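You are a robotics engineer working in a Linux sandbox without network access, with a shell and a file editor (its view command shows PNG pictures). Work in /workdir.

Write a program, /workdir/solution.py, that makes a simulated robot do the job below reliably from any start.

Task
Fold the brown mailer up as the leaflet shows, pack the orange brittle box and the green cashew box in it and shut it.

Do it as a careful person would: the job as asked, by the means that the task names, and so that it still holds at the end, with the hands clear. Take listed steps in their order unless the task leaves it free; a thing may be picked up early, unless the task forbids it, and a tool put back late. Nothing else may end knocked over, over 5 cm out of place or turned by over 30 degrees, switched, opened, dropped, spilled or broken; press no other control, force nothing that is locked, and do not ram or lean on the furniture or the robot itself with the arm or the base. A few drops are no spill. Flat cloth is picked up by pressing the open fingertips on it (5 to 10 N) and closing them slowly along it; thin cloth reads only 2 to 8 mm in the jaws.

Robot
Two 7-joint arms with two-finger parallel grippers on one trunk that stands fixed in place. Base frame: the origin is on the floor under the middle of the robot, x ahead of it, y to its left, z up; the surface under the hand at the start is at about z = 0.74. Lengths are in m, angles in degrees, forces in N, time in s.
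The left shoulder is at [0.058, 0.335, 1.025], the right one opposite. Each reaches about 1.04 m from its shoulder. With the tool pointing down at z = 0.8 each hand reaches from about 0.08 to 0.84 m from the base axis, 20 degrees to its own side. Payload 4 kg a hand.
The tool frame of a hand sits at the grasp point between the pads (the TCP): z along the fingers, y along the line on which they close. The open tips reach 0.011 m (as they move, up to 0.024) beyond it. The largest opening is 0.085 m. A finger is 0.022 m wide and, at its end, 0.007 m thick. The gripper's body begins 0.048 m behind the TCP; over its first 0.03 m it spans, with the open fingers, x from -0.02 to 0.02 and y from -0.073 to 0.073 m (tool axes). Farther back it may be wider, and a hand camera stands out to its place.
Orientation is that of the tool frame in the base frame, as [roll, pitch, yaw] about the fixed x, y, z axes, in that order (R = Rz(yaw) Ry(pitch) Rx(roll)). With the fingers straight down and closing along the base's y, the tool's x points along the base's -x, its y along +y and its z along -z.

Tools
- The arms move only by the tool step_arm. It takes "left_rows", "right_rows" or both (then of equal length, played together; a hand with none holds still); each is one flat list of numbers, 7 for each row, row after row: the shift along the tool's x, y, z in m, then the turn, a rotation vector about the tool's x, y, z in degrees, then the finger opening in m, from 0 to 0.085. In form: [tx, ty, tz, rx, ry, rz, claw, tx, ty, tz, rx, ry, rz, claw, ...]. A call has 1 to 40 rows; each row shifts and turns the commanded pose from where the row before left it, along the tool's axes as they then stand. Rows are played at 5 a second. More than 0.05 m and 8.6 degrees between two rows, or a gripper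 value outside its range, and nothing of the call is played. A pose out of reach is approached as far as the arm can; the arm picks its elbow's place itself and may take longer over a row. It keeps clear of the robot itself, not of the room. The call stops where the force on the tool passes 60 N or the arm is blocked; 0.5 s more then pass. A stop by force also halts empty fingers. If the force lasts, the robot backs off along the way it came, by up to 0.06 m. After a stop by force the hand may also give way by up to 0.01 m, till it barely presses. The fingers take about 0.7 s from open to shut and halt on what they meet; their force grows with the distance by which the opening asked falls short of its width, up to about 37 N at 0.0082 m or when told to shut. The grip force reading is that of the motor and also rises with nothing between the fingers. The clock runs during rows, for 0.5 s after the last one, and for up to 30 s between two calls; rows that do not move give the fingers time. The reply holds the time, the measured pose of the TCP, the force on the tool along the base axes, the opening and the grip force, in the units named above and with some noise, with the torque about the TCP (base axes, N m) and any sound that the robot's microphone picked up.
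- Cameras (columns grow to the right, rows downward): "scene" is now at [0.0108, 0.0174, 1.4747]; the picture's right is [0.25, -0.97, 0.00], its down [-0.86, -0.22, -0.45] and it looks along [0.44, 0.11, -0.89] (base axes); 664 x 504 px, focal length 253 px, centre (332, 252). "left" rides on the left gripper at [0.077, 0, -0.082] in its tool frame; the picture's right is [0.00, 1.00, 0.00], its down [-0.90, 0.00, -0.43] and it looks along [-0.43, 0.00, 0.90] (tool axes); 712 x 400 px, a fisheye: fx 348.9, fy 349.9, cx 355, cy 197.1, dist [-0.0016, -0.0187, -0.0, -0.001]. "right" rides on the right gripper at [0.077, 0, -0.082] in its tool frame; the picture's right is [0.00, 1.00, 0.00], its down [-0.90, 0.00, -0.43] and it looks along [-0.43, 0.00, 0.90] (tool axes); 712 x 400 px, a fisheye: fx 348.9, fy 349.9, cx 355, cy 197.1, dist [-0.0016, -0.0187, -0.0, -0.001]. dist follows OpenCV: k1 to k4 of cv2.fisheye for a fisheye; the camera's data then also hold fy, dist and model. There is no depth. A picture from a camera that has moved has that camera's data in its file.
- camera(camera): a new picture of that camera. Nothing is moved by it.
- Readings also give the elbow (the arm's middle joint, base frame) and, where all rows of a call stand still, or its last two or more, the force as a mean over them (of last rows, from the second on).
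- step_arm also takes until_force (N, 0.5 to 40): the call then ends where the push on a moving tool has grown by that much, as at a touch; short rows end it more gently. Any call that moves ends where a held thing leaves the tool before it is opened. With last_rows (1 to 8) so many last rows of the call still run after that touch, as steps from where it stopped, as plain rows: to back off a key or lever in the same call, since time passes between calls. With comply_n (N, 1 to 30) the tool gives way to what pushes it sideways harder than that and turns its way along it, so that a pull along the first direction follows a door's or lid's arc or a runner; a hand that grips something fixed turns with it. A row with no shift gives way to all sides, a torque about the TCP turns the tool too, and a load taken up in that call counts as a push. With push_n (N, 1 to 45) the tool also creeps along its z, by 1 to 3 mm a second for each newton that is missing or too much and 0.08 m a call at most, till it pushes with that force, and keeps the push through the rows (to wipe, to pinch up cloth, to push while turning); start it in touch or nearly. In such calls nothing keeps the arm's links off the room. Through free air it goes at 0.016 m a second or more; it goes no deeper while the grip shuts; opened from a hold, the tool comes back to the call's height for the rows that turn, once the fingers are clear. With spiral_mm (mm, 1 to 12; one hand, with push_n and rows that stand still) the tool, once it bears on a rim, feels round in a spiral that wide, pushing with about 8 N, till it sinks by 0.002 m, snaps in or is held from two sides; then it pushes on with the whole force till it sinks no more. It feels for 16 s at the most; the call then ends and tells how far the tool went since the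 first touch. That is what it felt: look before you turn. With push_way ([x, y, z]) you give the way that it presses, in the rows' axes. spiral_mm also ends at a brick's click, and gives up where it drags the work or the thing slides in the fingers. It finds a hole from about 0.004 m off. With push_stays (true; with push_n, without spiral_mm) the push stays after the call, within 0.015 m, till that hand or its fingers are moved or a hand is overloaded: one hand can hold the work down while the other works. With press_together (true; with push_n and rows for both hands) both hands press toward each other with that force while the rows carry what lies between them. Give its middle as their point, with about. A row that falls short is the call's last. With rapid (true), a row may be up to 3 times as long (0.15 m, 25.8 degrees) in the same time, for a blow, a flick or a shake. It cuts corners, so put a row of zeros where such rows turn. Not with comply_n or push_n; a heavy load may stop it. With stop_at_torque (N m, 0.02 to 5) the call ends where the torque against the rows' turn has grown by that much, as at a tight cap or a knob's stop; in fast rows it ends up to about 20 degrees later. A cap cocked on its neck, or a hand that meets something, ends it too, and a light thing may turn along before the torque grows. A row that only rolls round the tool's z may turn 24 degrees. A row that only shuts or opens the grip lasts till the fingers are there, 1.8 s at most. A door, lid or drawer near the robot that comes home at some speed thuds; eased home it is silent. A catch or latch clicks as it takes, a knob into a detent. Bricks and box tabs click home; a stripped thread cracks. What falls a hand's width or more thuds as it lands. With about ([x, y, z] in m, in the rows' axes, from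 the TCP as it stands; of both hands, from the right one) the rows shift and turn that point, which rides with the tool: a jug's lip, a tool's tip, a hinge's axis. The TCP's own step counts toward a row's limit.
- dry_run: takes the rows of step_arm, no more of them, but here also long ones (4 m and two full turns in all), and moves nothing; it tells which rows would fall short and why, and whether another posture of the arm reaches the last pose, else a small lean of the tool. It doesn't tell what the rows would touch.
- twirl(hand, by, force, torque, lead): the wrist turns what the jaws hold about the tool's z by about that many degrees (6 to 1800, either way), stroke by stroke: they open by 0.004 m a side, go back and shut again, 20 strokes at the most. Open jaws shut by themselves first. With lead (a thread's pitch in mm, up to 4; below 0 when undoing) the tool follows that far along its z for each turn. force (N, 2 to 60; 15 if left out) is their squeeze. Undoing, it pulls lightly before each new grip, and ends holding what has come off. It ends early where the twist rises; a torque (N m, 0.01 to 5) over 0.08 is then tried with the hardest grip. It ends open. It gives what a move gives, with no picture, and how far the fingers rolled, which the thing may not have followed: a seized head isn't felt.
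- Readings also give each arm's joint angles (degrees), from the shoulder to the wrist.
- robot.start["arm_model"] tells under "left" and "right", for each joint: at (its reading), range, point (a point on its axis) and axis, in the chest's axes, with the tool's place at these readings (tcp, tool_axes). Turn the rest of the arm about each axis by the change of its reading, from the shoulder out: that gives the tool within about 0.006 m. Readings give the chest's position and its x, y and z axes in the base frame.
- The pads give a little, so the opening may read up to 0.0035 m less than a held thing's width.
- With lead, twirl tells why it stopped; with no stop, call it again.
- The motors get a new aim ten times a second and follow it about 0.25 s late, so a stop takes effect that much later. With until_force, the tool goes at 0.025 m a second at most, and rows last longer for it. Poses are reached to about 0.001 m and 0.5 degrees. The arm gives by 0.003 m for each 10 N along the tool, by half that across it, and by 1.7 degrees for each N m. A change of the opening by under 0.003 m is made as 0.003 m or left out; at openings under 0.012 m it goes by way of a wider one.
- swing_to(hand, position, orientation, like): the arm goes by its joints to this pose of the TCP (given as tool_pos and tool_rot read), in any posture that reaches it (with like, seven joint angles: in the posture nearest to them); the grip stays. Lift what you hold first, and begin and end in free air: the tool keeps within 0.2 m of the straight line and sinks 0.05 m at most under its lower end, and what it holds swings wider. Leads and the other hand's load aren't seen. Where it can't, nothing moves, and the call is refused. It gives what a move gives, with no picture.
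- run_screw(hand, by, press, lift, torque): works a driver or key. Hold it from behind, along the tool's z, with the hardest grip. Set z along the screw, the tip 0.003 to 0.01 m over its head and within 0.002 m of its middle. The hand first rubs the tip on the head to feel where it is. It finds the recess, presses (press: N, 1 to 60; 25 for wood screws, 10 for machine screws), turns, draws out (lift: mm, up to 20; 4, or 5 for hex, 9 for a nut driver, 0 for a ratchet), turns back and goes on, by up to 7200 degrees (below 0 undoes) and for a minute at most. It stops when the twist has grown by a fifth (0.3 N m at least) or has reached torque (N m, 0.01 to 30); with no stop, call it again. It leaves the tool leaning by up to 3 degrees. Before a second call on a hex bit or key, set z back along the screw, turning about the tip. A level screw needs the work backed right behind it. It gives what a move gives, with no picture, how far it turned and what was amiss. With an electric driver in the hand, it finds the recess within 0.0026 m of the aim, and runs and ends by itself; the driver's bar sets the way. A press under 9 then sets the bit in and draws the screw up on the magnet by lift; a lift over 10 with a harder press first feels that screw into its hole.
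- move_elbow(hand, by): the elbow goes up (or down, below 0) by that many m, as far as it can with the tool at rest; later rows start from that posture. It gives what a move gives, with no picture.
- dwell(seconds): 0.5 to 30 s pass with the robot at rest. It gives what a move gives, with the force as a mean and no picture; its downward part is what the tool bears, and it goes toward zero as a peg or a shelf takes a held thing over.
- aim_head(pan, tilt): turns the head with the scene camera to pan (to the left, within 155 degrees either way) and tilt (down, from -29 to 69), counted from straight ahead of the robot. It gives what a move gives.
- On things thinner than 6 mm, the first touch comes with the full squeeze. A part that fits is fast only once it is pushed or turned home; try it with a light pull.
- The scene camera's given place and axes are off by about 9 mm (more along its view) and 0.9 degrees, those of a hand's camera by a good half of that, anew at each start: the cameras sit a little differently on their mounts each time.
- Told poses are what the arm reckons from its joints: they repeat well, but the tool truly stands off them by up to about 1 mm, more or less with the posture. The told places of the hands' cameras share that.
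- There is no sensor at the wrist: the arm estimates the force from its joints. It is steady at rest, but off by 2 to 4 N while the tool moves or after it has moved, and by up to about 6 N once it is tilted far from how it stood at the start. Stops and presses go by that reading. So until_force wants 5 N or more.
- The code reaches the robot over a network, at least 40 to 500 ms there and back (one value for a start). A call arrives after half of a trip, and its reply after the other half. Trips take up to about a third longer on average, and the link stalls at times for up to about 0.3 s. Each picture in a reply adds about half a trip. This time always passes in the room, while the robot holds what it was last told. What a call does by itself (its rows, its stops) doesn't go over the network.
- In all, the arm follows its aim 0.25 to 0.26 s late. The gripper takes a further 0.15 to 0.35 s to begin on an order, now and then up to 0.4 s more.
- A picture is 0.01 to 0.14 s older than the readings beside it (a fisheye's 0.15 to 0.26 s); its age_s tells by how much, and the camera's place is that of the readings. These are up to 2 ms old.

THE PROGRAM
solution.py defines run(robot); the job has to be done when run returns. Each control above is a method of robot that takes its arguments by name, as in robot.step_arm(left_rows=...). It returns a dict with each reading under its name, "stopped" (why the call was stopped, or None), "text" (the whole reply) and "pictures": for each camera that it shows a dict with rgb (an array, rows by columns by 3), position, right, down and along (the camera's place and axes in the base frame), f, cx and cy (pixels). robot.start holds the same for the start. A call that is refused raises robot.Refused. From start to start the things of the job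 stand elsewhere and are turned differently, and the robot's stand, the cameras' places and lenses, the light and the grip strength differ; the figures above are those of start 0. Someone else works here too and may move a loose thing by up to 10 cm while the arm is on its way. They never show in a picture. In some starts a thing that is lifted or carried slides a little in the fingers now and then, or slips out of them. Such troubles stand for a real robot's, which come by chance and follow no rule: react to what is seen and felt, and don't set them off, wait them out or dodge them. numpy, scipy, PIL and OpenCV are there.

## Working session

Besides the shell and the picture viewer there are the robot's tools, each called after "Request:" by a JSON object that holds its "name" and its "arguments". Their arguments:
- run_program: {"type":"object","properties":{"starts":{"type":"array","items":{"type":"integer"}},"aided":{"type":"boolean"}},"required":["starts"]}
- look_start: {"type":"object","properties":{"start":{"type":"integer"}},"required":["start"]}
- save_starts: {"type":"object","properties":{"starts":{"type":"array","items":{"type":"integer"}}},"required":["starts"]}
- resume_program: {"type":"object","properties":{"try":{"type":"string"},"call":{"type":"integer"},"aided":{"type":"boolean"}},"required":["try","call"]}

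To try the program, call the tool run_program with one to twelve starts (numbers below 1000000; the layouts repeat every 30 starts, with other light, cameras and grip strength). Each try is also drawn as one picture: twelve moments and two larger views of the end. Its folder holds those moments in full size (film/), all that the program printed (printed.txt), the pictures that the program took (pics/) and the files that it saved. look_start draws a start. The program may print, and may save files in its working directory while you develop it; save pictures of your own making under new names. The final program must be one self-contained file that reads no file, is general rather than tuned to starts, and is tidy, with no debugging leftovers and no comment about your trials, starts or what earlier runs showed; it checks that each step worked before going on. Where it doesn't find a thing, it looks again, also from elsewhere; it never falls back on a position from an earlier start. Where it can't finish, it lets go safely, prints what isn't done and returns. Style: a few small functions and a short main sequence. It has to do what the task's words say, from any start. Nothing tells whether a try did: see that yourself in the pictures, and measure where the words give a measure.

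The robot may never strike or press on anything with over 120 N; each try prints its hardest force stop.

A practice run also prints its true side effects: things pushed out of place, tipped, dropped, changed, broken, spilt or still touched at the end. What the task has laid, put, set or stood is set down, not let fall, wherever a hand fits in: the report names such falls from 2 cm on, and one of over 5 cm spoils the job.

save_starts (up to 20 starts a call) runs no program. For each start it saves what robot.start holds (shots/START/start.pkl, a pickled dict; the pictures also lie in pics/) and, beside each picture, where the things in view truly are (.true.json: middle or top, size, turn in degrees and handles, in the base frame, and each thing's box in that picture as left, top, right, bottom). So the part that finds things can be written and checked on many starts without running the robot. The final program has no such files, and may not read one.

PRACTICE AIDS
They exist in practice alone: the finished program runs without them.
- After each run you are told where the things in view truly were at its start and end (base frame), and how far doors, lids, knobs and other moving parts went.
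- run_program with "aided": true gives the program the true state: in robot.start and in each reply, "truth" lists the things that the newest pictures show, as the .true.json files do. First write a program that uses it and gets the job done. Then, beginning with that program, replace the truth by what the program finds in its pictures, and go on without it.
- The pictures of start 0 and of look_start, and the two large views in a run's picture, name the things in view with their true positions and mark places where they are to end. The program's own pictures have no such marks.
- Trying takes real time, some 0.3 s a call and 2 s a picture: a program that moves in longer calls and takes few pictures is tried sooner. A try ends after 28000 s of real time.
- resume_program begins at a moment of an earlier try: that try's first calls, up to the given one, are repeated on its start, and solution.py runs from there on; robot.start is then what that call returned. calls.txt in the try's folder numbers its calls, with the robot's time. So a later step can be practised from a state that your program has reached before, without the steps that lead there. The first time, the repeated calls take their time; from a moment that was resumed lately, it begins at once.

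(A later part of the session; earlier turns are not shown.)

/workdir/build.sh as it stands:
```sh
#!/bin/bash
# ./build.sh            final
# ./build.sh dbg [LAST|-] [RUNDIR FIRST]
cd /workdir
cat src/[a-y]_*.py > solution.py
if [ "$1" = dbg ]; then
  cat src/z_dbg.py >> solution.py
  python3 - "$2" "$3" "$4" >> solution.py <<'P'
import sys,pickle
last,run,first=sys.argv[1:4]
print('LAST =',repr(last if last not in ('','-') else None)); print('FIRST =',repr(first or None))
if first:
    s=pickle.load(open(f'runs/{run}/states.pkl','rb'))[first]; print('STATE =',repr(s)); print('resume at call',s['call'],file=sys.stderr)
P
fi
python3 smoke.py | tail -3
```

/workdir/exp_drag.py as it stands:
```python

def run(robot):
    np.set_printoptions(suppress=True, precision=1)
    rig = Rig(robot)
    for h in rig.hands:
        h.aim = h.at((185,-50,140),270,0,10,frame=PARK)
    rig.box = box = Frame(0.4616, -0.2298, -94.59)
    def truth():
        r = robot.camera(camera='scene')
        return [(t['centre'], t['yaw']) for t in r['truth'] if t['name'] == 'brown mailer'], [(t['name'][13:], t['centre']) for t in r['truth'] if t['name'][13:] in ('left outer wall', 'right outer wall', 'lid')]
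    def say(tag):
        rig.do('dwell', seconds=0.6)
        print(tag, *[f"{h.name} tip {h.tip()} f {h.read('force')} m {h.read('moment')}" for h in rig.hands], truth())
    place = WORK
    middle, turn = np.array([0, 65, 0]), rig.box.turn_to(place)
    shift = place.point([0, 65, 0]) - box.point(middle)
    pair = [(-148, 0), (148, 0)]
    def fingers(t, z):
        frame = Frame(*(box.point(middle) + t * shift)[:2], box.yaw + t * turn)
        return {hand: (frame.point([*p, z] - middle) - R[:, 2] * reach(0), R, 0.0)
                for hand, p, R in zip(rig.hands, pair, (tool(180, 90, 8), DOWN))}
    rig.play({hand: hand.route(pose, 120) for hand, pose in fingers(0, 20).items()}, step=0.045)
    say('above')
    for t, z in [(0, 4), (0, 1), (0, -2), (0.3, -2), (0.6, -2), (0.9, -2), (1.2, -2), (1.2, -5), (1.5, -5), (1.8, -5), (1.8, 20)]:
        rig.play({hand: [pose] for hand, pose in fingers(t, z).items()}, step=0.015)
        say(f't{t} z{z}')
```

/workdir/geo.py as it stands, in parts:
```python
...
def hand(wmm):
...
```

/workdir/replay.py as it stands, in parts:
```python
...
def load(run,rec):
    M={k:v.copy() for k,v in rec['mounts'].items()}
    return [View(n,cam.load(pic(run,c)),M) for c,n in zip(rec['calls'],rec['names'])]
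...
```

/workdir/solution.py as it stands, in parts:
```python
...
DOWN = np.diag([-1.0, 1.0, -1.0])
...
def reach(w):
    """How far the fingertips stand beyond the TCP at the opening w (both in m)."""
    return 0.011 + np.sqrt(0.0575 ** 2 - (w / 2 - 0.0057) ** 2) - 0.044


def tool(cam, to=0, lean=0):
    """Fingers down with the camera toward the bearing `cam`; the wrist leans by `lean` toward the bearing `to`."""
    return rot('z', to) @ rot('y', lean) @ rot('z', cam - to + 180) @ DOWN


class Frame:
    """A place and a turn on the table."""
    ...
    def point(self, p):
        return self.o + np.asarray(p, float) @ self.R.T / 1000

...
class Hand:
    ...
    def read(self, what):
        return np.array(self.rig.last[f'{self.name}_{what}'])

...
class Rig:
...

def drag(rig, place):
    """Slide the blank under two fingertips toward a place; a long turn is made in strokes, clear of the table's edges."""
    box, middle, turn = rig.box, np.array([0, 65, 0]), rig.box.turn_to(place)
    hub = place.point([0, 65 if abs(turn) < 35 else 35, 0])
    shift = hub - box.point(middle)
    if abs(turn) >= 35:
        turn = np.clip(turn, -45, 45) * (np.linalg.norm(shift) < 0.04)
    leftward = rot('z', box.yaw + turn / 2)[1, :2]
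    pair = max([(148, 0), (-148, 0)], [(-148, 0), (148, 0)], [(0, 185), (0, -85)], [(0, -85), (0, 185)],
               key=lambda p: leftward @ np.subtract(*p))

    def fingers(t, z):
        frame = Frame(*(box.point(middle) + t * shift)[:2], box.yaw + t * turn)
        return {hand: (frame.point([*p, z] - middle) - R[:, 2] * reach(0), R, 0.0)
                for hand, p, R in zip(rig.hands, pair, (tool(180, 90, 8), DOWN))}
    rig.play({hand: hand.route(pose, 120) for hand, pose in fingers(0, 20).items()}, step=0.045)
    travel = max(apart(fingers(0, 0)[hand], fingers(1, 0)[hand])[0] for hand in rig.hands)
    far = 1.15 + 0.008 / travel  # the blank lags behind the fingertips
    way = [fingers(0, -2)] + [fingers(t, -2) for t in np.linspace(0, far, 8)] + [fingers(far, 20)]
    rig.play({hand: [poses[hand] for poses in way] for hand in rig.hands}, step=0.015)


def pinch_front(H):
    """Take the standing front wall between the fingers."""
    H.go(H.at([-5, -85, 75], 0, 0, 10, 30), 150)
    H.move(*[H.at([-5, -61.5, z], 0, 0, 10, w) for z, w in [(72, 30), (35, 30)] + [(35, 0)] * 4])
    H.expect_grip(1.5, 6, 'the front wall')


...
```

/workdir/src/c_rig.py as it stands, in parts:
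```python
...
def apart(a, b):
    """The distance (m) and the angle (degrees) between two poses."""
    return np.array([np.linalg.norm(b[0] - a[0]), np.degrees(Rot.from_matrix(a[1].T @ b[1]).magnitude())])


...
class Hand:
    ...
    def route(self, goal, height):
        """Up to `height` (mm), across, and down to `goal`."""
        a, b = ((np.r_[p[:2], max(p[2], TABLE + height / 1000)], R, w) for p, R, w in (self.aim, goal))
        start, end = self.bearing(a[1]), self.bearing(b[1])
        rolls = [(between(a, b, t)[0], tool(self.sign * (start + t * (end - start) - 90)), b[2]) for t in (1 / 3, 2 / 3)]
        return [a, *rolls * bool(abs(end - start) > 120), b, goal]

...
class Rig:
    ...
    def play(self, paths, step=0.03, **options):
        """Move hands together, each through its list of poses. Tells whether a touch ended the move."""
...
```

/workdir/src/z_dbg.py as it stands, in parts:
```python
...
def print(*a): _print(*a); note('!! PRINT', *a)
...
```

```bash
cd /workdir && python3 - <<'P'
s=open('exp_drag.py').read()
s=s.replace("return {hand: (frame.point([*p, z] - middle)","return {hand: (frame.point([*p, z if hand.sign < 0 or z > 10 else ZR] - middle)")
s=s.replace("def run(robot):","ZR = 1.5\ndef run(robot):")
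s=s.replace("[(0, 4), (0, 1), (0, -2), (0.3, -2), (0.6, -2), (0.9, -2), (1.2, -2), (1.2, -5), (1.5, -5), (1.8, -5), (1.8, 20)]","[(0, -2), (0.4, -2), (0.8, -2), (0.8, -7), (1.2, -7), (1.6, -7), (1.6, 20)]")
s=s.replace(", [(t['name'][13:], t['centre']) for t in r['truth'] if t['name'][13:] in ('left outer wall', 'right outer wall', 'lid')]",", [t['centre'][:2] for t in r['truth'] if t['name'][13:] in ('left outer wall',)]").replace(" m {h.read('moment')}","")
open('exp_drag2.py','w').write(s)
P
cat src/[a-y]_*.py exp_drag2.py > solution.py
```

```text
(no output)
```

Request:
{"name": "resume_program", "arguments": {"try": "076_start173", "call": 50, "aided": true}}

```text
start 173: the program ran to its end; ended at 94 s after 24 calls; force stops 0; side effects: none; picture: runs/085_start173/film.png
truly, at the start (base frame, m): brown mailer middle [0.422, -0.135, 0.741], turned 162.0 degrees; orange brittle box middle [0.416, 0.129, 0.749], turned -28.0 degrees; brown mailer inside top [0.421, -0.139, 0.743], turned 162.0 degrees; green cashew box middle [0.499, 0.299, 0.75], turned -126.0 degrees; brown mailer left outer wall middle [0.551, -0.177, 0.741], turned to 0.0 degrees (shut 90.0, open 0.0); brown mailer left back ear middle [0.515, -0.261, 0.741], turned to 0.0 degrees (shut 90.0, open 0.0); leaflet middle [0.684, 0.27, 0.873], turned -90.0 degrees; brown mailer left wall top middle [0.584, -0.187, 0.741], turned to 0.0 degrees (shut 90.0, open 0.0); brown mailer back wall middle [0.393, -0.223, 0.741], turned to -0.0 degrees (shut 90.0, open 0.0); brown mailer left inner wall middle [0.616, -0.198, 0.741], turned to 0.0 degrees (shut 90.0, open 0.0); brown mailer left front ear middle [0.572, -0.087, 0.741], turned to -0.0 degrees (shut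 90.0, open 0.0); brown mailer left lid wing middle [0.474, -0.347, 0.741], turned to 0.0 degrees (shut 90.0, open 0.0); brown mailer front wall middle [0.451, -0.047, 0.741], turned to 0.0 degrees (shut 90.0, open 0.0); brown mailer lid middle [0.365, -0.31, 0.741], turned to -0.0 degrees (shut 90.0, open 0.0); brown mailer right back ear middle [0.273, -0.182, 0.741], turned to 0.0 degrees (shut 90.0, open 0.0); brown mailer right outer wall middle [0.294, -0.093, 0.741], turned to -0.0 degrees (shut 90.0, open 0.0)
truly, at the end (base frame, m): brown mailer middle [0.448, -0.23, 0.742], turned -91.0 degrees; orange brittle box middle [0.416, 0.129, 0.749], turned -28.0 degrees; brown mailer inside top [0.452, -0.23, 0.743], turned -91.0 degrees; green cashew box middle [0.499, 0.299, 0.75], turned -126.0 degrees; brown mailer right outer wall middle [0.446, -0.365, 0.741], turned to -0.0 degrees (shut 90.0, open 0.0); brown mailer right wall top middle [0.445, -0.4, 0.742], turned to 0.8 degrees (shut 90.0, open 0.0); brown mailer left outer wall middle [0.45, -0.095, 0.741], turned to -0.0 degrees (shut 90.0, open 0.0); brown mailer left wall top middle [0.451, -0.06, 0.742], turned to 0.6 degrees (shut 90.0, open 0.0); brown mailer left inner wall middle [0.451, -0.026, 0.742], turned to 0.0 degrees (shut 90.0, open 0.0); brown mailer right inner wall middle [0.445, -0.434, 0.742], turned to -0.0 degrees (shut 90.0, open 0.0); brown mailer left front ear middle [0.358, -0.101, 0.742], turned to 0.1 degrees (shut 90.0, open 0.0); brown mailer right back ear middle [0.538, -0.359, 0.742], turned to 0.3 degrees (shut 90.0, open 0.0); brown mailer right front ear middle [0.354, -0.356, 0.742], turned to 0.1 degrees (shut 90.0, open 0.0); brown mailer left back ear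 middle [0.542, -0.104, 0.742], turned to 0.3 degrees (shut 90.0, open 0.0); brown mailer front wall middle [0.355, -0.229, 0.742], turned to 0.2 degrees (shut 90.0, open 0.0); brown mailer back wall middle [0.541, -0.232, 0.742], turned to -0.0 degrees (shut 90.0, open 0.0)
truly, parts that move: brown mailer left outer wall turns from 90 (shut) to 0 (open) degrees: 0 at the start, -0.1 to 0 on the way, -0 at the end; brown mailer left back ear turns from 90 (shut) to 0 (open) degrees: 0 at the start, 0 to 0.3 on the way, 0.3 at the end; brown mailer left wall top turns from 90 (shut) to 0 (open) degrees: 0 at the start, 0 to 0.6 on the way, 0.6 at the end; brown mailer back wall turns from 90 (shut) to 0 (open) degrees: -0 at the start, -0 to -0 on the way, -0 at the end; brown mailer left inner wall turns from 90 (shut) to 0 (open) degrees: 0 at the start, 0 to 0 on the way, 0 at the end; brown mailer left front ear turns from 90 (shut) to 0 (open) degrees: -0 at the start, -0 to 0.1 on the way, 0.1 at the end; brown mailer left lid wing turns from 90 (shut) to 0 (open) degrees: 0 at the start, 0 to 0 on the way, 0 at the end; brown mailer front wall turns from 90 (shut) to 0 (open) degrees: 0 at the start, 0 to 0.2 on the way, 0.2 at the end
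above left tip [-147.7    0.2   21.4] f [ 1.9 -1.1  0.1] right tip [147.8   0.   19.7] f [-1.6  0.7  1. ] ([([0.459, -0.229, 0.742], -95.0)], [[0.47, -0.095]])
t0 z-2 left tip [-147.4   -0.1    2.6] f [-0.2  0.6  6.9] right tip [147.1   0.3   3.1] f [-0.6  1.4  6.2] ([([0.459, -0.229, 0.741], -95.0)], [[0.47, -0.095]])
t0.4 z-2 left tip [-147.    -6.5    2.6] f [ 5.5 -0.7  4.2] right tip [147.6   0.3   3. ] f [-1.9  2.1  7.8] ([([0.457, -0.23, 0.741], -94.0)], [[0.467, -0.095]])
t0.8 z-2 left tip [-146.3  -15.8    2.7] f [ 5.5 -1.5  5.2] right tip [148.1   0.2   2.8] f [-2.   1.7  7.9] ([([0.455, -0.23, 0.741], -93.0)], [[0.463, -0.095]])
t0.8 z-7 left tip [-146.2  -15.8    2.4] f [ 3.1  1.4 14. ] right tip [148.2   0.2   2.8] f [-1.8  1.5  7.6] ([([0.455, -0.23, 0.741], -93.0)], [[0.463, -0.095]])
t1.2 z-7 left tip [-145.5  -21.3    2.3] f [ 8.2 -0.5  9.9] right tip [148.5   0.1   2.8] f [-2.2  1.1  8. ] ([([0.453, -0.23, 0.741], -93.0)], [[0.459, -0.095]])
t1.6 z-7 left tip [-144.1  -30.4    2.5] f [ 9.4  0.1 10.4] right tip [148.6   0.8   2.8] f [-3.4  1.6  8.1] ([([0.45, -0.23, 0.741], -91.0)], [[0.454, -0.095]])
t1.6 z20 left tip [-145.4  -37.3   21.3] f [ 1.6 -1.6 -1.8] right tip [148.3   0.7  19.8] f [-1.5 -1.1 -0.9] ([([0.448, -0.23, 0.742], -91.0)], [[0.45, -0.095]])
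```

```bash
cd /workdir && python3 - <<'P'
p='src/c_rig.py'
import glob
p=[f for f in glob.glob('src/[a-y]_*.py') if 'def drag(' in open(f).read()][0]
s=open(p).read()
a=s.index('    def fingers(t, z):'); b=s.index('def pinch_front(H):')
new='''    def finger(hand, t, z):
        frame = Frame(*(box.point(middle) + t * shift)[:2], box.yaw + t * turn)
        p, R = (pair[0], tool(180, 90, 8)) if hand is rig.left else (pair[1], DOWN)
        return frame.point([*p, z] - middle) - R[:, 2] * reach(0), R, 0.0

    def stroke(hand):
        z = 1 - 3.5 * travel[hand] / longest  # a fingertip that the blank turns about must not pin it down
        far = 1.15 + 0.008 / longest  # the blank lags behind the fingertips
        return [finger(hand, t, z) for t in (0, *np.linspace(0, far, 8))] + [finger(hand, far, 20)]
    travel = {hand: apart(finger(hand, 0, 0), finger(hand, 1, 0))[0] for hand in rig.hands}
    longest = max(travel.values())
    rig.play({hand: hand.route(finger(hand, 0, 20), 120) for hand in rig.hands}, step=0.045)
    rig.play({hand: stroke(hand) for hand in rig.hands}, step=0.015)


'''
open(p,'w').write(s[:a]+new+s[b:])
P
./build.sh dbg 'back wall lifted'; grep -n -A26 "^def drag" solution.py
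```

```text
smoke ok 8
479:def drag(rig, place):
480-    """Slide the blank under two fingertips toward a place; a long turn is made in strokes, clear of the table's edges."""
481-    box, middle, turn = rig.box, np.array([0, 65, 0]), rig.box.turn_to(place)
482-    hub = place.point([0, 65 if abs(turn) < 35 else 35, 0])
483-    shift = hub - box.point(middle)
484-    if abs(turn) >= 35:
485-        turn = np.clip(turn, -45, 45) * (np.linalg.norm(shift) < 0.04)
486-    leftward = rot('z', box.yaw + turn / 2)[1, :2]
487-    pair = max([(148, 0), (-148, 0)], [(-148, 0), (148, 0)], [(0, 185), (0, -85)], [(0, -85), (0, 185)],
488-               key=lambda p: leftward @ np.subtract(*p))
489-
490-    def finger(hand, t, z):
491-        frame = Frame(*(box.point(middle) + t * shift)[:2], box.yaw + t * turn)
492-        p, R = (pair[0], tool(180, 90, 8)) if hand is rig.left else (pair[1], DOWN)
493-        return frame.point([*p, z] - middle) - R[:, 2] * reach(0), R, 0.0
494-
495-    def stroke(hand):
496-        z = 1 - 3.5 * travel[hand] / longest  # a fingertip that the blank turns about must not pin it down
497-        far = 1.15 + 0.008 / longest  # the blank lags behind the fingertips
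498-        return [finger(hand, t, z) for t in (0, *np.linspace(0, far, 8))] + [finger(hand, far, 20)]
499-    travel = {hand: apart(finger(hand, 0, 0), finger(hand, 1, 0))[0] for hand in rig.hands}
500-    longest = max(travel.values())
501-    rig.play({hand: hand.route(finger(hand, 0, 20), 120) for hand in rig.hands}, step=0.045)
502-    rig.play({hand: stroke(hand) for hand in rig.hands}, step=0.015)
503-
504-
505-def pinch_front(H):
```

Request:
{"name": "run_program", "arguments": {"starts": [173,113,143,156,172,167], "aided": true}}

```text
start 173: the program ran to its end; ended at 87 s after 55 calls; force stops 0; side effects: none; picture: runs/086_start173/film.png
truly, at the start (base frame, m): brown mailer middle [0.422, -0.135, 0.741], turned 162.0 degrees; orange brittle box middle [0.416, 0.129, 0.749], turned -28.0 degrees; brown mailer inside top [0.421, -0.139, 0.743], turned 162.0 degrees; green cashew box middle [0.499, 0.299, 0.75], turned -126.0 degrees; brown mailer left outer wall middle [0.551, -0.177, 0.741], turned to 0.0 degrees (shut 90.0, open 0.0); brown mailer left back ear middle [0.515, -0.261, 0.741], turned to 0.0 degrees (shut 90.0, open 0.0); leaflet middle [0.684, 0.27, 0.873], turned -90.0 degrees; brown mailer left wall top middle [0.584, -0.187, 0.741], turned to 0.0 degrees (shut 90.0, open 0.0); brown mailer back wall middle [0.393, -0.223, 0.741], turned to -0.0 degrees (shut 90.0, open 0.0); brown mailer left inner wall middle [0.616, -0.198, 0.741], turned to 0.0 degrees (shut 90.0, open 0.0); brown mailer left front ear middle [0.572, -0.087, 0.741], turned to -0.0 degrees (shut 90.0, open 0.0); brown mailer left lid wing middle [0.474, -0.347, 0.741], turned to 0.0 degrees (shut 90.0, open 0.0); brown mailer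 front wall middle [0.451, -0.047, 0.741], turned to 0.0 degrees (shut 90.0, open 0.0); brown mailer lid middle [0.365, -0.31, 0.741], turned to -0.0 degrees (shut 90.0, open 0.0); brown mailer right back ear middle [0.273, -0.182, 0.741], turned to 0.0 degrees (shut 90.0, open 0.0); brown mailer right outer wall middle [0.294, -0.093, 0.741], turned to -0.0 degrees (shut 90.0, open 0.0)
truly, at the end (base frame, m): brown mailer middle [0.453, -0.23, 0.742], turned -92.0 degrees; orange brittle box middle [0.416, 0.129, 0.749], turned -28.0 degrees; brown mailer inside top [0.457, -0.23, 0.743], turned -92.0 degrees; green cashew box middle [0.499, 0.299, 0.75], turned -126.0 degrees; brown mailer right inner wall middle [0.445, -0.434, 0.742], turned to 0.0 degrees (shut 90.0, open 0.0); brown mailer right wall top middle [0.446, -0.4, 0.742], turned to 0.6 degrees (shut 90.0, open 0.0); brown mailer left inner wall middle [0.461, -0.026, 0.742], turned to 0.0 degrees (shut 90.0, open 0.0); brown mailer left wall top middle [0.459, -0.06, 0.742], turned to 0.5 degrees (shut 90.0, open 0.0); brown mailer right outer wall middle [0.447, -0.365, 0.741], turned to -0.0 degrees (shut 90.0, open 0.0); brown mailer left outer wall middle [0.458, -0.095, 0.742], turned to 0.0 degrees (shut 90.0, open 0.0); brown mailer left front ear middle [0.366, -0.099, 0.742], turned to 0.1 degrees (shut 90.0, open 0.0); brown mailer right front ear middle [0.356, -0.354, 0.742], turned to 0.2 degrees (shut 90.0, open 0.0); brown mailer right back ear middle [0.539, -0.361, 0.742], turned to 0.3 degrees (shut 90.0, open 0.0); brown mailer left back ear middle [0.549, -0.106, 0.742], turned to 0.3 degrees (shut 90.0, open 0.0); brown mailer front wall middle [0.36, -0.226, 0.742], turned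 to 0.2 degrees (shut 90.0, open 0.0); brown mailer back wall middle [0.546, -0.234, 0.742], turned to 0.0 degrees (shut 90.0, open 0.0)
truly, parts that move: brown mailer left outer wall turns from 90 (shut) to 0 (open) degrees: 0 at the start, 0 to 0 on the way, 0 at the end; brown mailer left back ear turns from 90 (shut) to 0 (open) degrees: 0 at the start, 0 to 0.3 on the way, 0.3 at the end; brown mailer left wall top turns from 90 (shut) to 0 (open) degrees: 0 at the start, 0 to 0.5 on the way, 0.5 at the end; brown mailer back wall turns from 90 (shut) to 0 (open) degrees: -0 at the start, -0.1 to -0 on the way, 0 at the end; brown mailer left inner wall turns from 90 (shut) to 0 (open) degrees: 0 at the start, 0 to 0 on the way, 0 at the end; brown mailer left front ear turns from 90 (shut) to 0 (open) degrees: -0 at the start, -0 to 0.4 on the way, 0.1 at the end; brown mailer left lid wing turns from 90 (shut) to 0 (open) degrees: 0 at the start, 0 to 0.4 on the way, 0.4 at the end; brown mailer front wall turns from 90 (shut) to 0 (open) degrees: 0 at the start, 0 to 0.2 on the way, 0.2 at the end

start 113: the program ran to its end; ended at 92 s after 55 calls; force stops 0; side effects: none; picture: runs/086_start113/film.png
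truly, at the start (base frame, m): brown mailer middle [0.422, -0.135, 0.741], turned 162.0 degrees; orange brittle box middle [0.416, 0.128, 0.749], turned -28.0 degrees; brown mailer inside top [0.421, -0.139, 0.743], turned 162.0 degrees; green cashew box middle [0.499, 0.299, 0.75], turned -126.0 degrees; leaflet middle [0.684, 0.27, 0.873], turned -90.0 degrees; brown mailer left back ear middle [0.515, -0.262, 0.741], turned to 0.0 degrees (shut 90.0, open 0.0); brown mailer back wall middle [0.393, -0.223, 0.741], turned to -0.0 degrees (shut 90.0, open 0.0); brown mailer left lid wing middle [0.474, -0.347, 0.741], turned to 0.0 degrees (shut 90.0, open 0.0); brown mailer left outer wall middle [0.55, -0.177, 0.741], turned to 0.0 degrees (shut 90.0, open 0.0); brown mailer left wall top middle [0.584, -0.188, 0.741], turned to 0.0 degrees (shut 90.0, open 0.0); brown mailer lid middle [0.365, -0.31, 0.741], turned to -0.0 degrees (shut 90.0, open 0.0); brown mailer left inner wall middle [0.616, -0.198, 0.741], turned to 0.0 degrees (shut 90.0, open 0.0); brown mailer left front ear middle [0.572, -0.087, 0.741], turned to -0.0 degrees (shut 90.0, open 0.0); brown mailer tuck flap middle [0.338, -0.394, 0.741], turned to -0.0 degrees (shut 90.0, open 0.0); brown mailer front wall middle [0.451, -0.047, 0.741], turned to 0.0 degrees (shut 90.0, open 0.0); brown mailer right back ear middle [0.273, -0.182, 0.741], turned to 0.0 degrees (shut 90.0, open 0.0)
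truly, at the end (base frame, m): brown mailer middle [0.444, -0.229, 0.742], turned -91.0 degrees; orange brittle box middle [0.416, 0.128, 0.749], turned -28.0 degrees; brown mailer inside top [0.448, -0.23, 0.743], turned -91.0 degrees; green cashew box middle [0.499, 0.299, 0.75], turned -126.0 degrees; brown mailer right inner wall middle [0.439, -0.434, 0.742], turned to 0.0 degrees (shut 90.0, open 0.0); brown mailer right wall top middle [0.44, -0.399, 0.742], turned to 0.7 degrees (shut 90.0, open 0.0); brown mailer left inner wall middle [0.45, -0.025, 0.742], turned to 0.0 degrees (shut 90.0, open 0.0); brown mailer left wall top middle [0.449, -0.06, 0.742], turned to 0.6 degrees (shut 90.0, open 0.0); brown mailer right outer wall middle [0.441, -0.364, 0.742], turned to 0.0 degrees (shut 90.0, open 0.0); brown mailer left outer wall middle [0.448, -0.095, 0.741], turned to -0.0 degrees (shut 90.0, open 0.0); brown mailer right front ear middle [0.349, -0.354, 0.742], turned to 0.1 degrees (shut 90.0, open 0.0); brown mailer left front ear middle [0.356, -0.1, 0.742], turned to 0.1 degrees (shut 90.0, open 0.0); brown mailer right back ear middle [0.533, -0.359, 0.742], turned to 0.4 degrees (shut 90.0, open 0.0); brown mailer left back ear middle [0.539, -0.104, 0.742], turned to 0.3 degrees (shut 90.0, open 0.0); brown mailer front wall middle [0.352, -0.227, 0.742], turned to 0.1 degrees (shut 90.0, open 0.0); brown mailer back wall middle [0.537, -0.232, 0.742], turned to 0.0 degrees (shut 90.0, open 0.0)
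truly, parts that move: brown mailer left back ear turns from 90 (shut) to 0 (open) degrees: 0 at the start, 0 to 0.3 on the way, 0.3 at the end; brown mailer back wall turns from 90 (shut) to 0 (open) degrees: -0 at the start, -0.1 to -0 on the way, 0 at the end; brown mailer left lid wing turns from 90 (shut) to 0 (open) degrees: 0 at the start, 0 to 0.5 on the way, 0.5 at the end; brown mailer left outer wall turns from 90 (shut) to 0 (open) degrees: 0 at the start, 0 to 0.1 on the way, -0 at the end; brown mailer left wall top turns from 90 (shut) to 0 (open) degrees: 0 at the start, 0 to 0.6 on the way, 0.6 at the end; brown mailer lid turns from 90 (shut) to 0 (open) degrees: -0 at the start, -0 to 0.1 on the way, -0 at the end; brown mailer left inner wall turns from 90 (shut) to 0 (open) degrees: 0 at the start, 0 to 0 on the way, 0 at the end; brown mailer left front ear turns from 90 (shut) to 0 (open) degrees: -0 at the start, -0 to 0.3 on the way, 0.1 at the end

start 143: the program ran to its end; ended at 85 s after 55 calls; force stops 0; side effects: none; picture: runs/086_start143/film.png
truly, at the start (base frame, m): brown mailer middle [0.422, -0.135, 0.741], turned 162.0 degrees; orange brittle box middle [0.416, 0.129, 0.749], turned -28.0 degrees; brown mailer inside top [0.421, -0.139, 0.743], turned 162.0 degrees; green cashew box middle [0.499, 0.299, 0.75], turned -126.0 degrees; brown mailer left back ear middle [0.515, -0.261, 0.741], turned to 0.0 degrees (shut 90.0, open 0.0); brown mailer left outer wall middle [0.551, -0.177, 0.741], turned to 0.0 degrees (shut 90.0, open 0.0); brown mailer back wall middle [0.393, -0.223, 0.741], turned to -0.0 degrees (shut 90.0, open 0.0); brown mailer left lid wing middle [0.474, -0.347,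 0.741], turned to 0.0 degrees (shut 90.0, open 0.0); brown mailer left wall top middle [0.584, -0.187, 0.741], turned to 0.0 degrees (shut 90.0, open 0.0); brown mailer left inner wall middle [0.616, -0.198, 0.741], turned to 0.0 degrees (shut 90.0, open 0.0); brown mailer lid middle [0.365, -0.31, 0.741], turned to -0.0 degrees (shut 90.0, open 0.0); brown mailer left front ear middle [0.572, -0.087, 0.741], turned to -0.0 degrees (shut 90.0, open 0.0); brown mailer front wall middle [0.451, -0.047, 0.741], turned to 0.0 degrees (shut 90.0, open 0.0); brown mailer tuck flap middle [0.338, -0.394, 0.741], turned to -0.0 degrees (shut 90.0, open 0.0); brown mailer right back ear middle [0.273, -0.182, 0.741], turned to 0.0 degrees (shut 90.0, open 0.0); brown mailer right lid wing middle [0.255, -0.275, 0.741], turned to 0.0 degrees (shut 90.0, open 0.0)
truly, at the end (base frame, m): brown mailer middle [0.453, -0.227, 0.742], turned -91.0 degrees; orange brittle box middle [0.416, 0.129, 0.749], turned -28.0 degrees; brown mailer inside top [0.457, -0.227, 0.743], turned -91.0 degrees; green cashew box middle [0.499, 0.299, 0.75], turned -126.0 degrees; brown mailer right inner wall middle [0.448, -0.431, 0.742], turned to 0.0 degrees (shut 90.0, open 0.0); brown mailer right wall top middle [0.449, -0.397, 0.742], turned to 0.9 degrees (shut 90.0, open 0.0); brown mailer left inner wall middle [0.459, -0.023, 0.742], turned to 0.0 degrees (shut 90.0, open 0.0); brown mailer left wall top middle [0.458, -0.058, 0.742], turned to 0.4 degrees (shut 90.0, open 0.0); brown mailer right outer wall middle [0.45, -0.362, 0.742], turned to 0.0 degrees (shut 90.0, open 0.0); brown mailer left outer wall middle [0.457, -0.092, 0.742], turned to -0.0 degrees (shut 90.0, open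 0.0); brown mailer left front ear middle [0.365, -0.098, 0.742], turned to 0.1 degrees (shut 90.0, open 0.0); brown mailer right front ear middle [0.359, -0.352, 0.742], turned to 0.2 degrees (shut 90.0, open 0.0); brown mailer right back ear middle [0.542, -0.357, 0.742], turned to 0.4 degrees (shut 90.0, open 0.0); brown mailer left back ear middle [0.548, -0.102, 0.742], turned to 0.3 degrees (shut 90.0, open 0.0); brown mailer front wall middle [0.361, -0.225, 0.742], turned to 0.2 degrees (shut 90.0, open 0.0); brown mailer back wall middle [0.547, -0.23, 0.742], turned to -0.0 degrees (shut 90.0, open 0.0)
truly, parts that move: brown mailer left back ear turns from 90 (shut) to 0 (open) degrees: 0 at the start, 0 to 0.3 on the way, 0.3 at the end; brown mailer left outer wall turns from 90 (shut) to 0 (open) degrees: 0 at the start, 0 to 0.1 on the way, -0 at the end; brown mailer back wall turns from 90 (shut) to 0 (open) degrees: -0 at the start, -0.1 to -0 on the way, -0 at the end; brown mailer left lid wing turns from 90 (shut) to 0 (open) degrees: 0 at the start, 0 to 0.4 on the way, 0.4 at the end; brown mailer left wall top turns from 90 (shut) to 0 (open) degrees: 0 at the start, 0 to 0.4 on the way, 0.4 at the end; brown mailer left inner wall turns from 90 (shut) to 0 (open) degrees: 0 at the start, 0 to 0 on the way, 0 at the end; brown mailer lid turns from 90 (shut) to 0 (open) degrees: -0 at the start, -0 to -0 on the way, -0 at the end; brown mailer left front ear turns from 90 (shut) to 0 (open) degrees: -0 at the start, -0 to 0.1 on the way, 0.1 at the end

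start 156: the program ran to its end; ended at 129 s after 67 calls; force stops 0; side effects: none; picture: runs/086_start156/film.png
truly, at the start (base frame, m): brown mailer middle [0.503, -0.119, 0.741], turned 114.0 degrees; orange brittle box middle [0.326, 0.246, 0.749], turned 53.0 degrees; brown mailer inside top [0.499, -0.121, 0.743], turned 114.0 degrees; green cashew box middle [0.496, 0.222, 0.75], turned 85.0 degrees; brown mailer left outer wall middle [0.558, -0.242, 0.741], turned to 0.0 degrees (shut 90.0, open 0.0); brown mailer front wall middle [0.587, -0.081, 0.741], turned to 0.0 degrees (shut 90.0, open 0.0); brown mailer back wall middle [0.417, -0.157, 0.741], turned to -0.0 degrees (shut 90.0, open 0.0); brown mailer left front ear middle [0.638, -0.198, 0.741], turned to -0.0 degrees (shut 90.0, open 0.0); brown mailer left back ear middle [0.471, -0.273, 0.741], turned to 0.0 degrees (shut 90.0, open 0.0); brown mailer left wall top middle [0.572, -0.274, 0.741], turned to 0.0 degrees (shut 90.0, open 0.0); leaflet middle [0.684, 0.27, 0.873], turned -90.0 degrees; brown mailer left inner wall middle [0.586, -0.305, 0.741], turned to 0.0 degrees (shut 90.0, open 0.0); brown mailer right outer wall middle [0.447, 0.004, 0.741], turned to 0.0 degrees (shut 90.0, open 0.0); brown mailer lid middle [0.334, -0.194, 0.741], turned to -0.0 degrees (shut 90.0, open 0.0); brown mailer right front ear middle [0.534, 0.035, 0.741], turned to -0.0 degrees (shut 90.0, open 0.0); brown mailer right back ear middle [0.367, -0.04, 0.741], turned to 0.0 degrees (shut 90.0, open 0.0)
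truly, at the end (base frame, m): brown mailer middle [0.459, -0.228, 0.742], turned -92.0 degrees; orange brittle box middle [0.326, 0.246, 0.749], turned 53.0 degrees; brown mailer inside top [0.463, -0.228, 0.743], turned -92.0 degrees; green cashew box middle [0.496, 0.222, 0.75], turned 85.0 degrees; brown mailer right inner wall middle [0.453, -0.432, 0.742], turned to 0.0 degrees (shut 90.0, open 0.0); brown mailer right wall top middle [0.454, -0.397, 0.742], turned to 0.7 degrees (shut 90.0, open 0.0); brown mailer left inner wall middle [0.466, -0.023, 0.742], turned to 0.1 degrees (shut 90.0, open 0.0); brown mailer left wall top middle [0.464, -0.058, 0.742], turned to 0.6 degrees (shut 90.0, open 0.0); brown mailer right outer wall middle [0.455, -0.362, 0.742], turned to -0.0 degrees (shut 90.0, open 0.0); brown mailer left front ear middle [0.372, -0.097, 0.742], turned to 0.1 degrees (shut 90.0, open 0.0); brown mailer right front ear middle [0.364, -0.352, 0.742], turned to 0.2 degrees (shut 90.0, open 0.0); brown mailer left outer wall middle [0.463, -0.093, 0.742], turned to -0.0 degrees (shut 90.0, open 0.0); brown mailer right back ear middle [0.547, -0.358, 0.742], turned to 0.3 degrees (shut 90.0, open 0.0); brown mailer left back ear middle [0.555, -0.103, 0.742], turned to 0.1 degrees (shut 90.0, open 0.0); brown mailer front wall middle [0.367, -0.225, 0.742], turned to 0.1 degrees (shut 90.0, open 0.0); brown mailer back wall middle [0.552, -0.23, 0.742], turned to 0.0 degrees (shut 90.0, open 0.0)
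truly, parts that move: brown mailer left outer wall turns from 90 (shut) to 0 (open) degrees: 0 at the start, 0 to 0 on the way, -0 at the end; brown mailer front wall turns from 90 (shut) to 0 (open) degrees: 0 at the start, 0 to 0.1 on the way, 0.1 at the end; brown mailer back wall turns from 90 (shut) to 0 (open) degrees: -0 at the start, -0 to -0 on the way, 0 at the end; brown mailer left front ear turns from 90 (shut) to 0 (open) degrees: -0 at the start, -0 to 0.2 on the way, 0.1 at the end; brown mailer left back ear turns from 90 (shut) to 0 (open) degrees: 0 at the start, 0 to 0.1 on the way, 0.1 at the end; brown mailer left wall top turns from 90 (shut) to 0 (open) degrees: 0 at the start, -0.2 to 0.6 on the way, 0.6 at the end; brown mailer left inner wall turns from 90 (shut) to 0 (open) degrees: 0 at the start, 0 to 0.2 on the way, 0.1 at the end; brown mailer right outer wall turns from 90 (shut) to 0 (open) degrees: 0 at the start, 0 to 0 on the way, -0 at the end

start 172: the program ran to its end; ended at 92 s after 61 calls; force stops 0; side effects: none; picture: runs/086_start172/film.png
truly, at the start (base frame, m): brown mailer middle [0.516, -0.159, 0.741], turned 18.0 degrees; orange brittle box middle [0.336, 0.266, 0.749], turned 96.0 degrees; brown mailer inside top [0.515, -0.155, 0.743], turned 18.0 degrees; green cashew box middle [0.57, 0.163, 0.75], turned -101.0 degrees; brown mailer front wall middle [0.545, -0.247, 0.741], turned to 0.0 degrees (shut 90.0, open 0.0); brown mailer left front ear middle [0.424, -0.286, 0.741], turned to -0.0 degrees (shut 90.0, open 0.0); brown mailer left outer wall middle [0.388, -0.201, 0.741], turned to 0.0 degrees (shut 90.0, open 0.0); brown mailer tuck flap middle [0.431, 0.1,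 0.741], turned to -0.0 degrees (shut 90.0, open 0.0); brown mailer left wall top middle [0.355, -0.212, 0.741], turned to 0.0 degrees (shut 90.0, open 0.0); brown mailer back wall middle [0.487, -0.07, 0.741], turned to -0.0 degrees (shut 90.0, open 0.0); leaflet middle [0.734, 0.27, 0.873], turned -90.0 degrees; brown mailer right front ear middle [0.666, -0.206, 0.741], turned to -0.0 degrees (shut 90.0, open 0.0); brown mailer left back ear middle [0.366, -0.112, 0.741], turned to 0.0 degrees (shut 90.0, open 0.0); brown mailer left inner wall middle [0.322, -0.223, 0.741], turned to 0.0 degrees (shut 90.0, open 0.0); brown mailer right lid wing middle [0.568, 0.053, 0.741], turned to 0.0 degrees (shut 90.0, open 0.0); brown mailer right outer wall middle [0.644, -0.117, 0.741], turned to 0.0 degrees (shut 90.0, open 0.0)
truly, at the end (base frame, m): brown mailer middle [0.442, -0.225, 0.742], turned -90.0 degrees; orange brittle box middle [0.336, 0.266, 0.749], turned 96.0 degrees; brown mailer inside top [0.446, -0.225, 0.743], turned -90.0 degrees; green cashew box middle [0.57, 0.163, 0.75], turned -101.0 degrees; brown mailer right inner wall middle [0.441, -0.429, 0.742], turned to 0.0 degrees (shut 90.0, open 0.0); brown mailer right wall top middle [0.441, -0.395, 0.742], turned to 0.9 degrees (shut 90.0, open 0.0); brown mailer left inner wall middle [0.443, -0.021, 0.742], turned to 0.0 degrees (shut 90.0, open 0.0); brown mailer left wall top middle [0.443, -0.055, 0.742], turned to 0.4 degrees (shut 90.0, open 0.0); brown mailer right outer wall middle [0.442, -0.36, 0.742], turned to 0.0 degrees (shut 90.0, open 0.0); brown mailer left outer wall middle [0.443, -0.09, 0.742], turned to -0.0 degrees (shut 90.0, open 0.0); brown mailer right front ear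 middle [0.35, -0.352, 0.742], turned to 0.0 degrees (shut 90.0, open 0.0); brown mailer left front ear middle [0.351, -0.097, 0.742], turned to 0.2 degrees (shut 90.0, open 0.0); brown mailer right back ear middle [0.533, -0.353, 0.742], turned to 0.3 degrees (shut 90.0, open 0.0); brown mailer left back ear middle [0.535, -0.098, 0.742], turned to 0.1 degrees (shut 90.0, open 0.0); brown mailer front wall middle [0.35, -0.224, 0.742], turned to 0.1 degrees (shut 90.0, open 0.0); brown mailer back wall middle [0.535, -0.225, 0.742], turned to 0.0 degrees (shut 90.0, open 0.0)
truly, parts that move: brown mailer front wall turns from 90 (shut) to 0 (open) degrees: 0 at the start, -0.2 to 0.2 on the way, 0.1 at the end; brown mailer left front ear turns from 90 (shut) to 0 (open) degrees: -0 at the start, -0 to 0.2 on the way, 0.2 at the end; brown mailer left outer wall turns from 90 (shut) to 0 (open) degrees: 0 at the start, 0 to 0 on the way, -0 at the end; brown mailer tuck flap turns from 90 (shut) to 0 (open) degrees: -0 at the start, -0 to 0.5 on the way, 0.5 at the end; brown mailer left wall top turns from 90 (shut) to 0 (open) degrees: 0 at the start, 0 to 0.4 on the way, 0.4 at the end; brown mailer back wall turns from 90 (shut) to 0 (open) degrees: -0 at the start, -0.1 to 0.1 on the way, 0 at the end; brown mailer right front ear turns from 90 (shut) to 0 (open) degrees: -0 at the start, -0 to 0.6 on the way, 0 at the end; brown mailer left back ear turns from 90 (shut) to 0 (open) degrees: 0 at the start, 0 to 0.4 on the way, 0.1 at the end

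start 167: the program ran to its end; ended at 43 s after 25 calls; force stops 0; side effects: none; picture: runs/086_start167/film.png
truly, at the start (base frame, m): brown mailer middle [0.338, -0.07, 0.741], turned -98.0 degrees; orange brittle box middle [0.314, 0.244, 0.749], turned 150.0 degrees; brown mailer inside top [0.341, -0.07, 0.743], turned -98.0 degrees; green cashew box middle [0.496, 0.147, 0.75], turned -83.0 degrees; leaflet middle [0.676, 0.316, 0.873], turned -90.0 degrees; brown mailer right lid wing middle [0.505, -0.209, 0.741], turned to 0.0 degrees (shut 90.0, open 0.0); brown mailer left inner wall middle [0.366, 0.133, 0.741], turned to 0.0 degrees (shut 90.0, open 0.0); brown mailer right back ear middle [0.411, -0.208, 0.741], turned to 0.0 degrees (shut 90.0, open 0.0); brown mailer lid middle [0.52, -0.095, 0.741], turned to -0.0 degrees (shut 90.0, open 0.0); brown mailer left wall top middle [0.361, 0.099, 0.741], turned to 0.0 degrees (shut 90.0, open 0.0); brown mailer left back ear middle [0.446, 0.044, 0.741], turned to 0.0 degrees (shut 90.0, open 0.0); brown mailer tuck flap middle [0.607, -0.107, 0.741], turned to -0.0 degrees (shut 90.0, open 0.0); brown mailer back wall middle [0.43, -0.082, 0.741], turned to -0.0 degrees (shut 90.0, open 0.0); brown mailer left outer wall middle [0.356, 0.064, 0.741], turned to 0.0 degrees (shut 90.0, open 0.0); brown mailer left lid wing middle [0.537, 0.019, 0.741], turned to 0.0 degrees (shut 90.0, open 0.0); brown mailer right outer wall middle [0.319, -0.203, 0.741], turned to 0.0 degrees (shut 90.0, open 0.0)
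truly, at the end (base frame, m): brown mailer middle [0.443, -0.231, 0.742], turned -90.0 degrees; orange brittle box middle [0.314, 0.244, 0.749], turned 150.0 degrees; brown mailer inside top [0.447, -0.231, 0.743], turned -90.0 degrees; green cashew box middle [0.496, 0.147, 0.75], turned -83.0 degrees; brown mailer right wall top middle [0.442, -0.401, 0.742], turned to -0.3 degrees (shut 90.0, open 0.0); brown mailer left inner wall middle [0.443, -0.027, 0.742], turned to -0.0 degrees (shut 90.0, open 0.0); brown mailer right inner wall middle [0.442, -0.435, 0.742], turned to 0.3 degrees (shut 90.0, open 0.0); brown mailer left wall top middle [0.443, -0.061, 0.742], turned to 0.7 degrees (shut 90.0, open 0.0); brown mailer right outer wall middle [0.442, -0.366, 0.742], turned to 0.0 degrees (shut 90.0, open 0.0); brown mailer left outer wall middle [0.443, -0.096, 0.741], turned to -0.0 degrees (shut 90.0, open 0.0); brown mailer right front ear middle [0.351, -0.358, 0.742], turned to 0.1 degrees (shut 90.0, open 0.0); brown mailer left front ear middle [0.351, -0.104, 0.742], turned to 0.1 degrees (shut 90.0, open 0.0); brown mailer right back ear middle [0.534, -0.359, 0.742], turned to 0.2 degrees (shut 90.0, open 0.0); brown mailer left back ear middle [0.535, -0.104, 0.742], turned to 0.1 degrees (shut 90.0, open 0.0); brown mailer front wall middle [0.35, -0.231, 0.742], turned to 0.3 degrees (shut 90.0, open 0.0); brown mailer back wall middle [0.536, -0.231, 0.742], turned to -0.0 degrees (shut 90.0, open 0.0)
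truly, parts that move: brown mailer right lid wing turns from 90 (shut) to 0 (open) degrees: 0 at the start, 0 to 0.1 on the way, 0.1 at the end; brown mailer left inner wall turns from 90 (shut) to 0 (open) degrees: 0 at the start, 0 to 0 on the way, -0 at the end; brown mailer right back ear turns from 90 (shut) to 0 (open) degrees: 0 at the start, 0 to 0.2 on the way, 0.2 at the end; brown mailer lid turns from 90 (shut) to 0 (open) degrees: -0 at the start, -0 to -0 on the way, 0 at the end; brown mailer left wall top turns from 90 (shut) to 0 (open) degrees: 0 at the start, 0 to 0.7 on the way, 0.7 at the end; brown mailer left back ear turns from 90 (shut) to 0 (open) degrees: 0 at the start, 0 to 0.1 on the way, 0.1 at the end; brown mailer tuck flap turns from 90 (shut) to 0 (open) degrees: -0 at the start, -0 to -0 on the way, -0 at the end; brown mailer back wall turns from 90 (shut) to 0 (open) degrees: -0 at the start, -0 to -0 on the way, -0 at the end
```

```bash
cd /workdir && n=$(ls runs | tail -1 | cut -c1-3); for r in runs/${n}_*; do echo $r; python3 - $r <<'P'
import sys,pickle,numpy as np
R=pickle.load(open(sys.argv[1]+'/fits.pkl','rb'))
out=[]
for r in R:
    if r['true']:
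        x,y,a=r['true']; out.append(f"{1000*np.hypot(x-.45,y+.23):.0f}mm/{(-90-a+180)%360-180:.1f}")
print('  '.join(out))
P
done
```

```text
runs/086_start113
99mm/108.1  77mm/107.0  70mm/83.9  60mm/61.9  13mm/28.7  5mm/8.0  6mm/1.5  6mm/1.5  6mm/1.5
runs/086_start143
99mm/108.1  85mm/107.8  81mm/85.4  72mm/63.2  19mm/29.1  9mm/6.8  4mm/1.5  4mm/1.5  4mm/1.5
runs/086_start156
123mm/155.9  102mm/156.6  88mm/121.3  95mm/99.0  91mm/78.1  72mm/56.8  18mm/25.3  13mm/7.1  9mm/1.8  9mm/1.7  9mm/1.7
runs/086_start167
195mm/7.9  7mm/0.1  7mm/0.2  7mm/0.2
runs/086_start172
97mm/-108.2  67mm/-109.4  64mm/-87.7  48mm/-67.0  32mm/-33.9  14mm/-11.1  11mm/-3.1  9mm/0.2  9mm/0.2  9mm/0.2
runs/086_start173
99mm/108.1  82mm/107.0  82mm/84.2  74mm/61.9  12mm/28.1  8mm/8.4  3mm/2.3  3mm/2.2  3mm/2.2
```

```bash
cd /workdir && ./build.sh && grep -c "_log\|stops.txt\|DEBUG" solution.py; grep -n "tries_left\|must not pin" solution.py; cp solution.py keep/solution_final_b.py; rm -rf keep/src_087; cp -r src keep/src_087; md5sum solution.py
```

```text
The mailer is folded, packed and shut.
smoke ok 196
0
496:        z = 1 - 3.5 * travel[hand] / longest  # a fingertip that the blank turns about must not pin it down
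708:    for tries_left in (3, 2, 1, 0):
713:        if A in A.rig.locked or not tries_left:
717646e5661ba020ebcef961104d4863  solution.py
```

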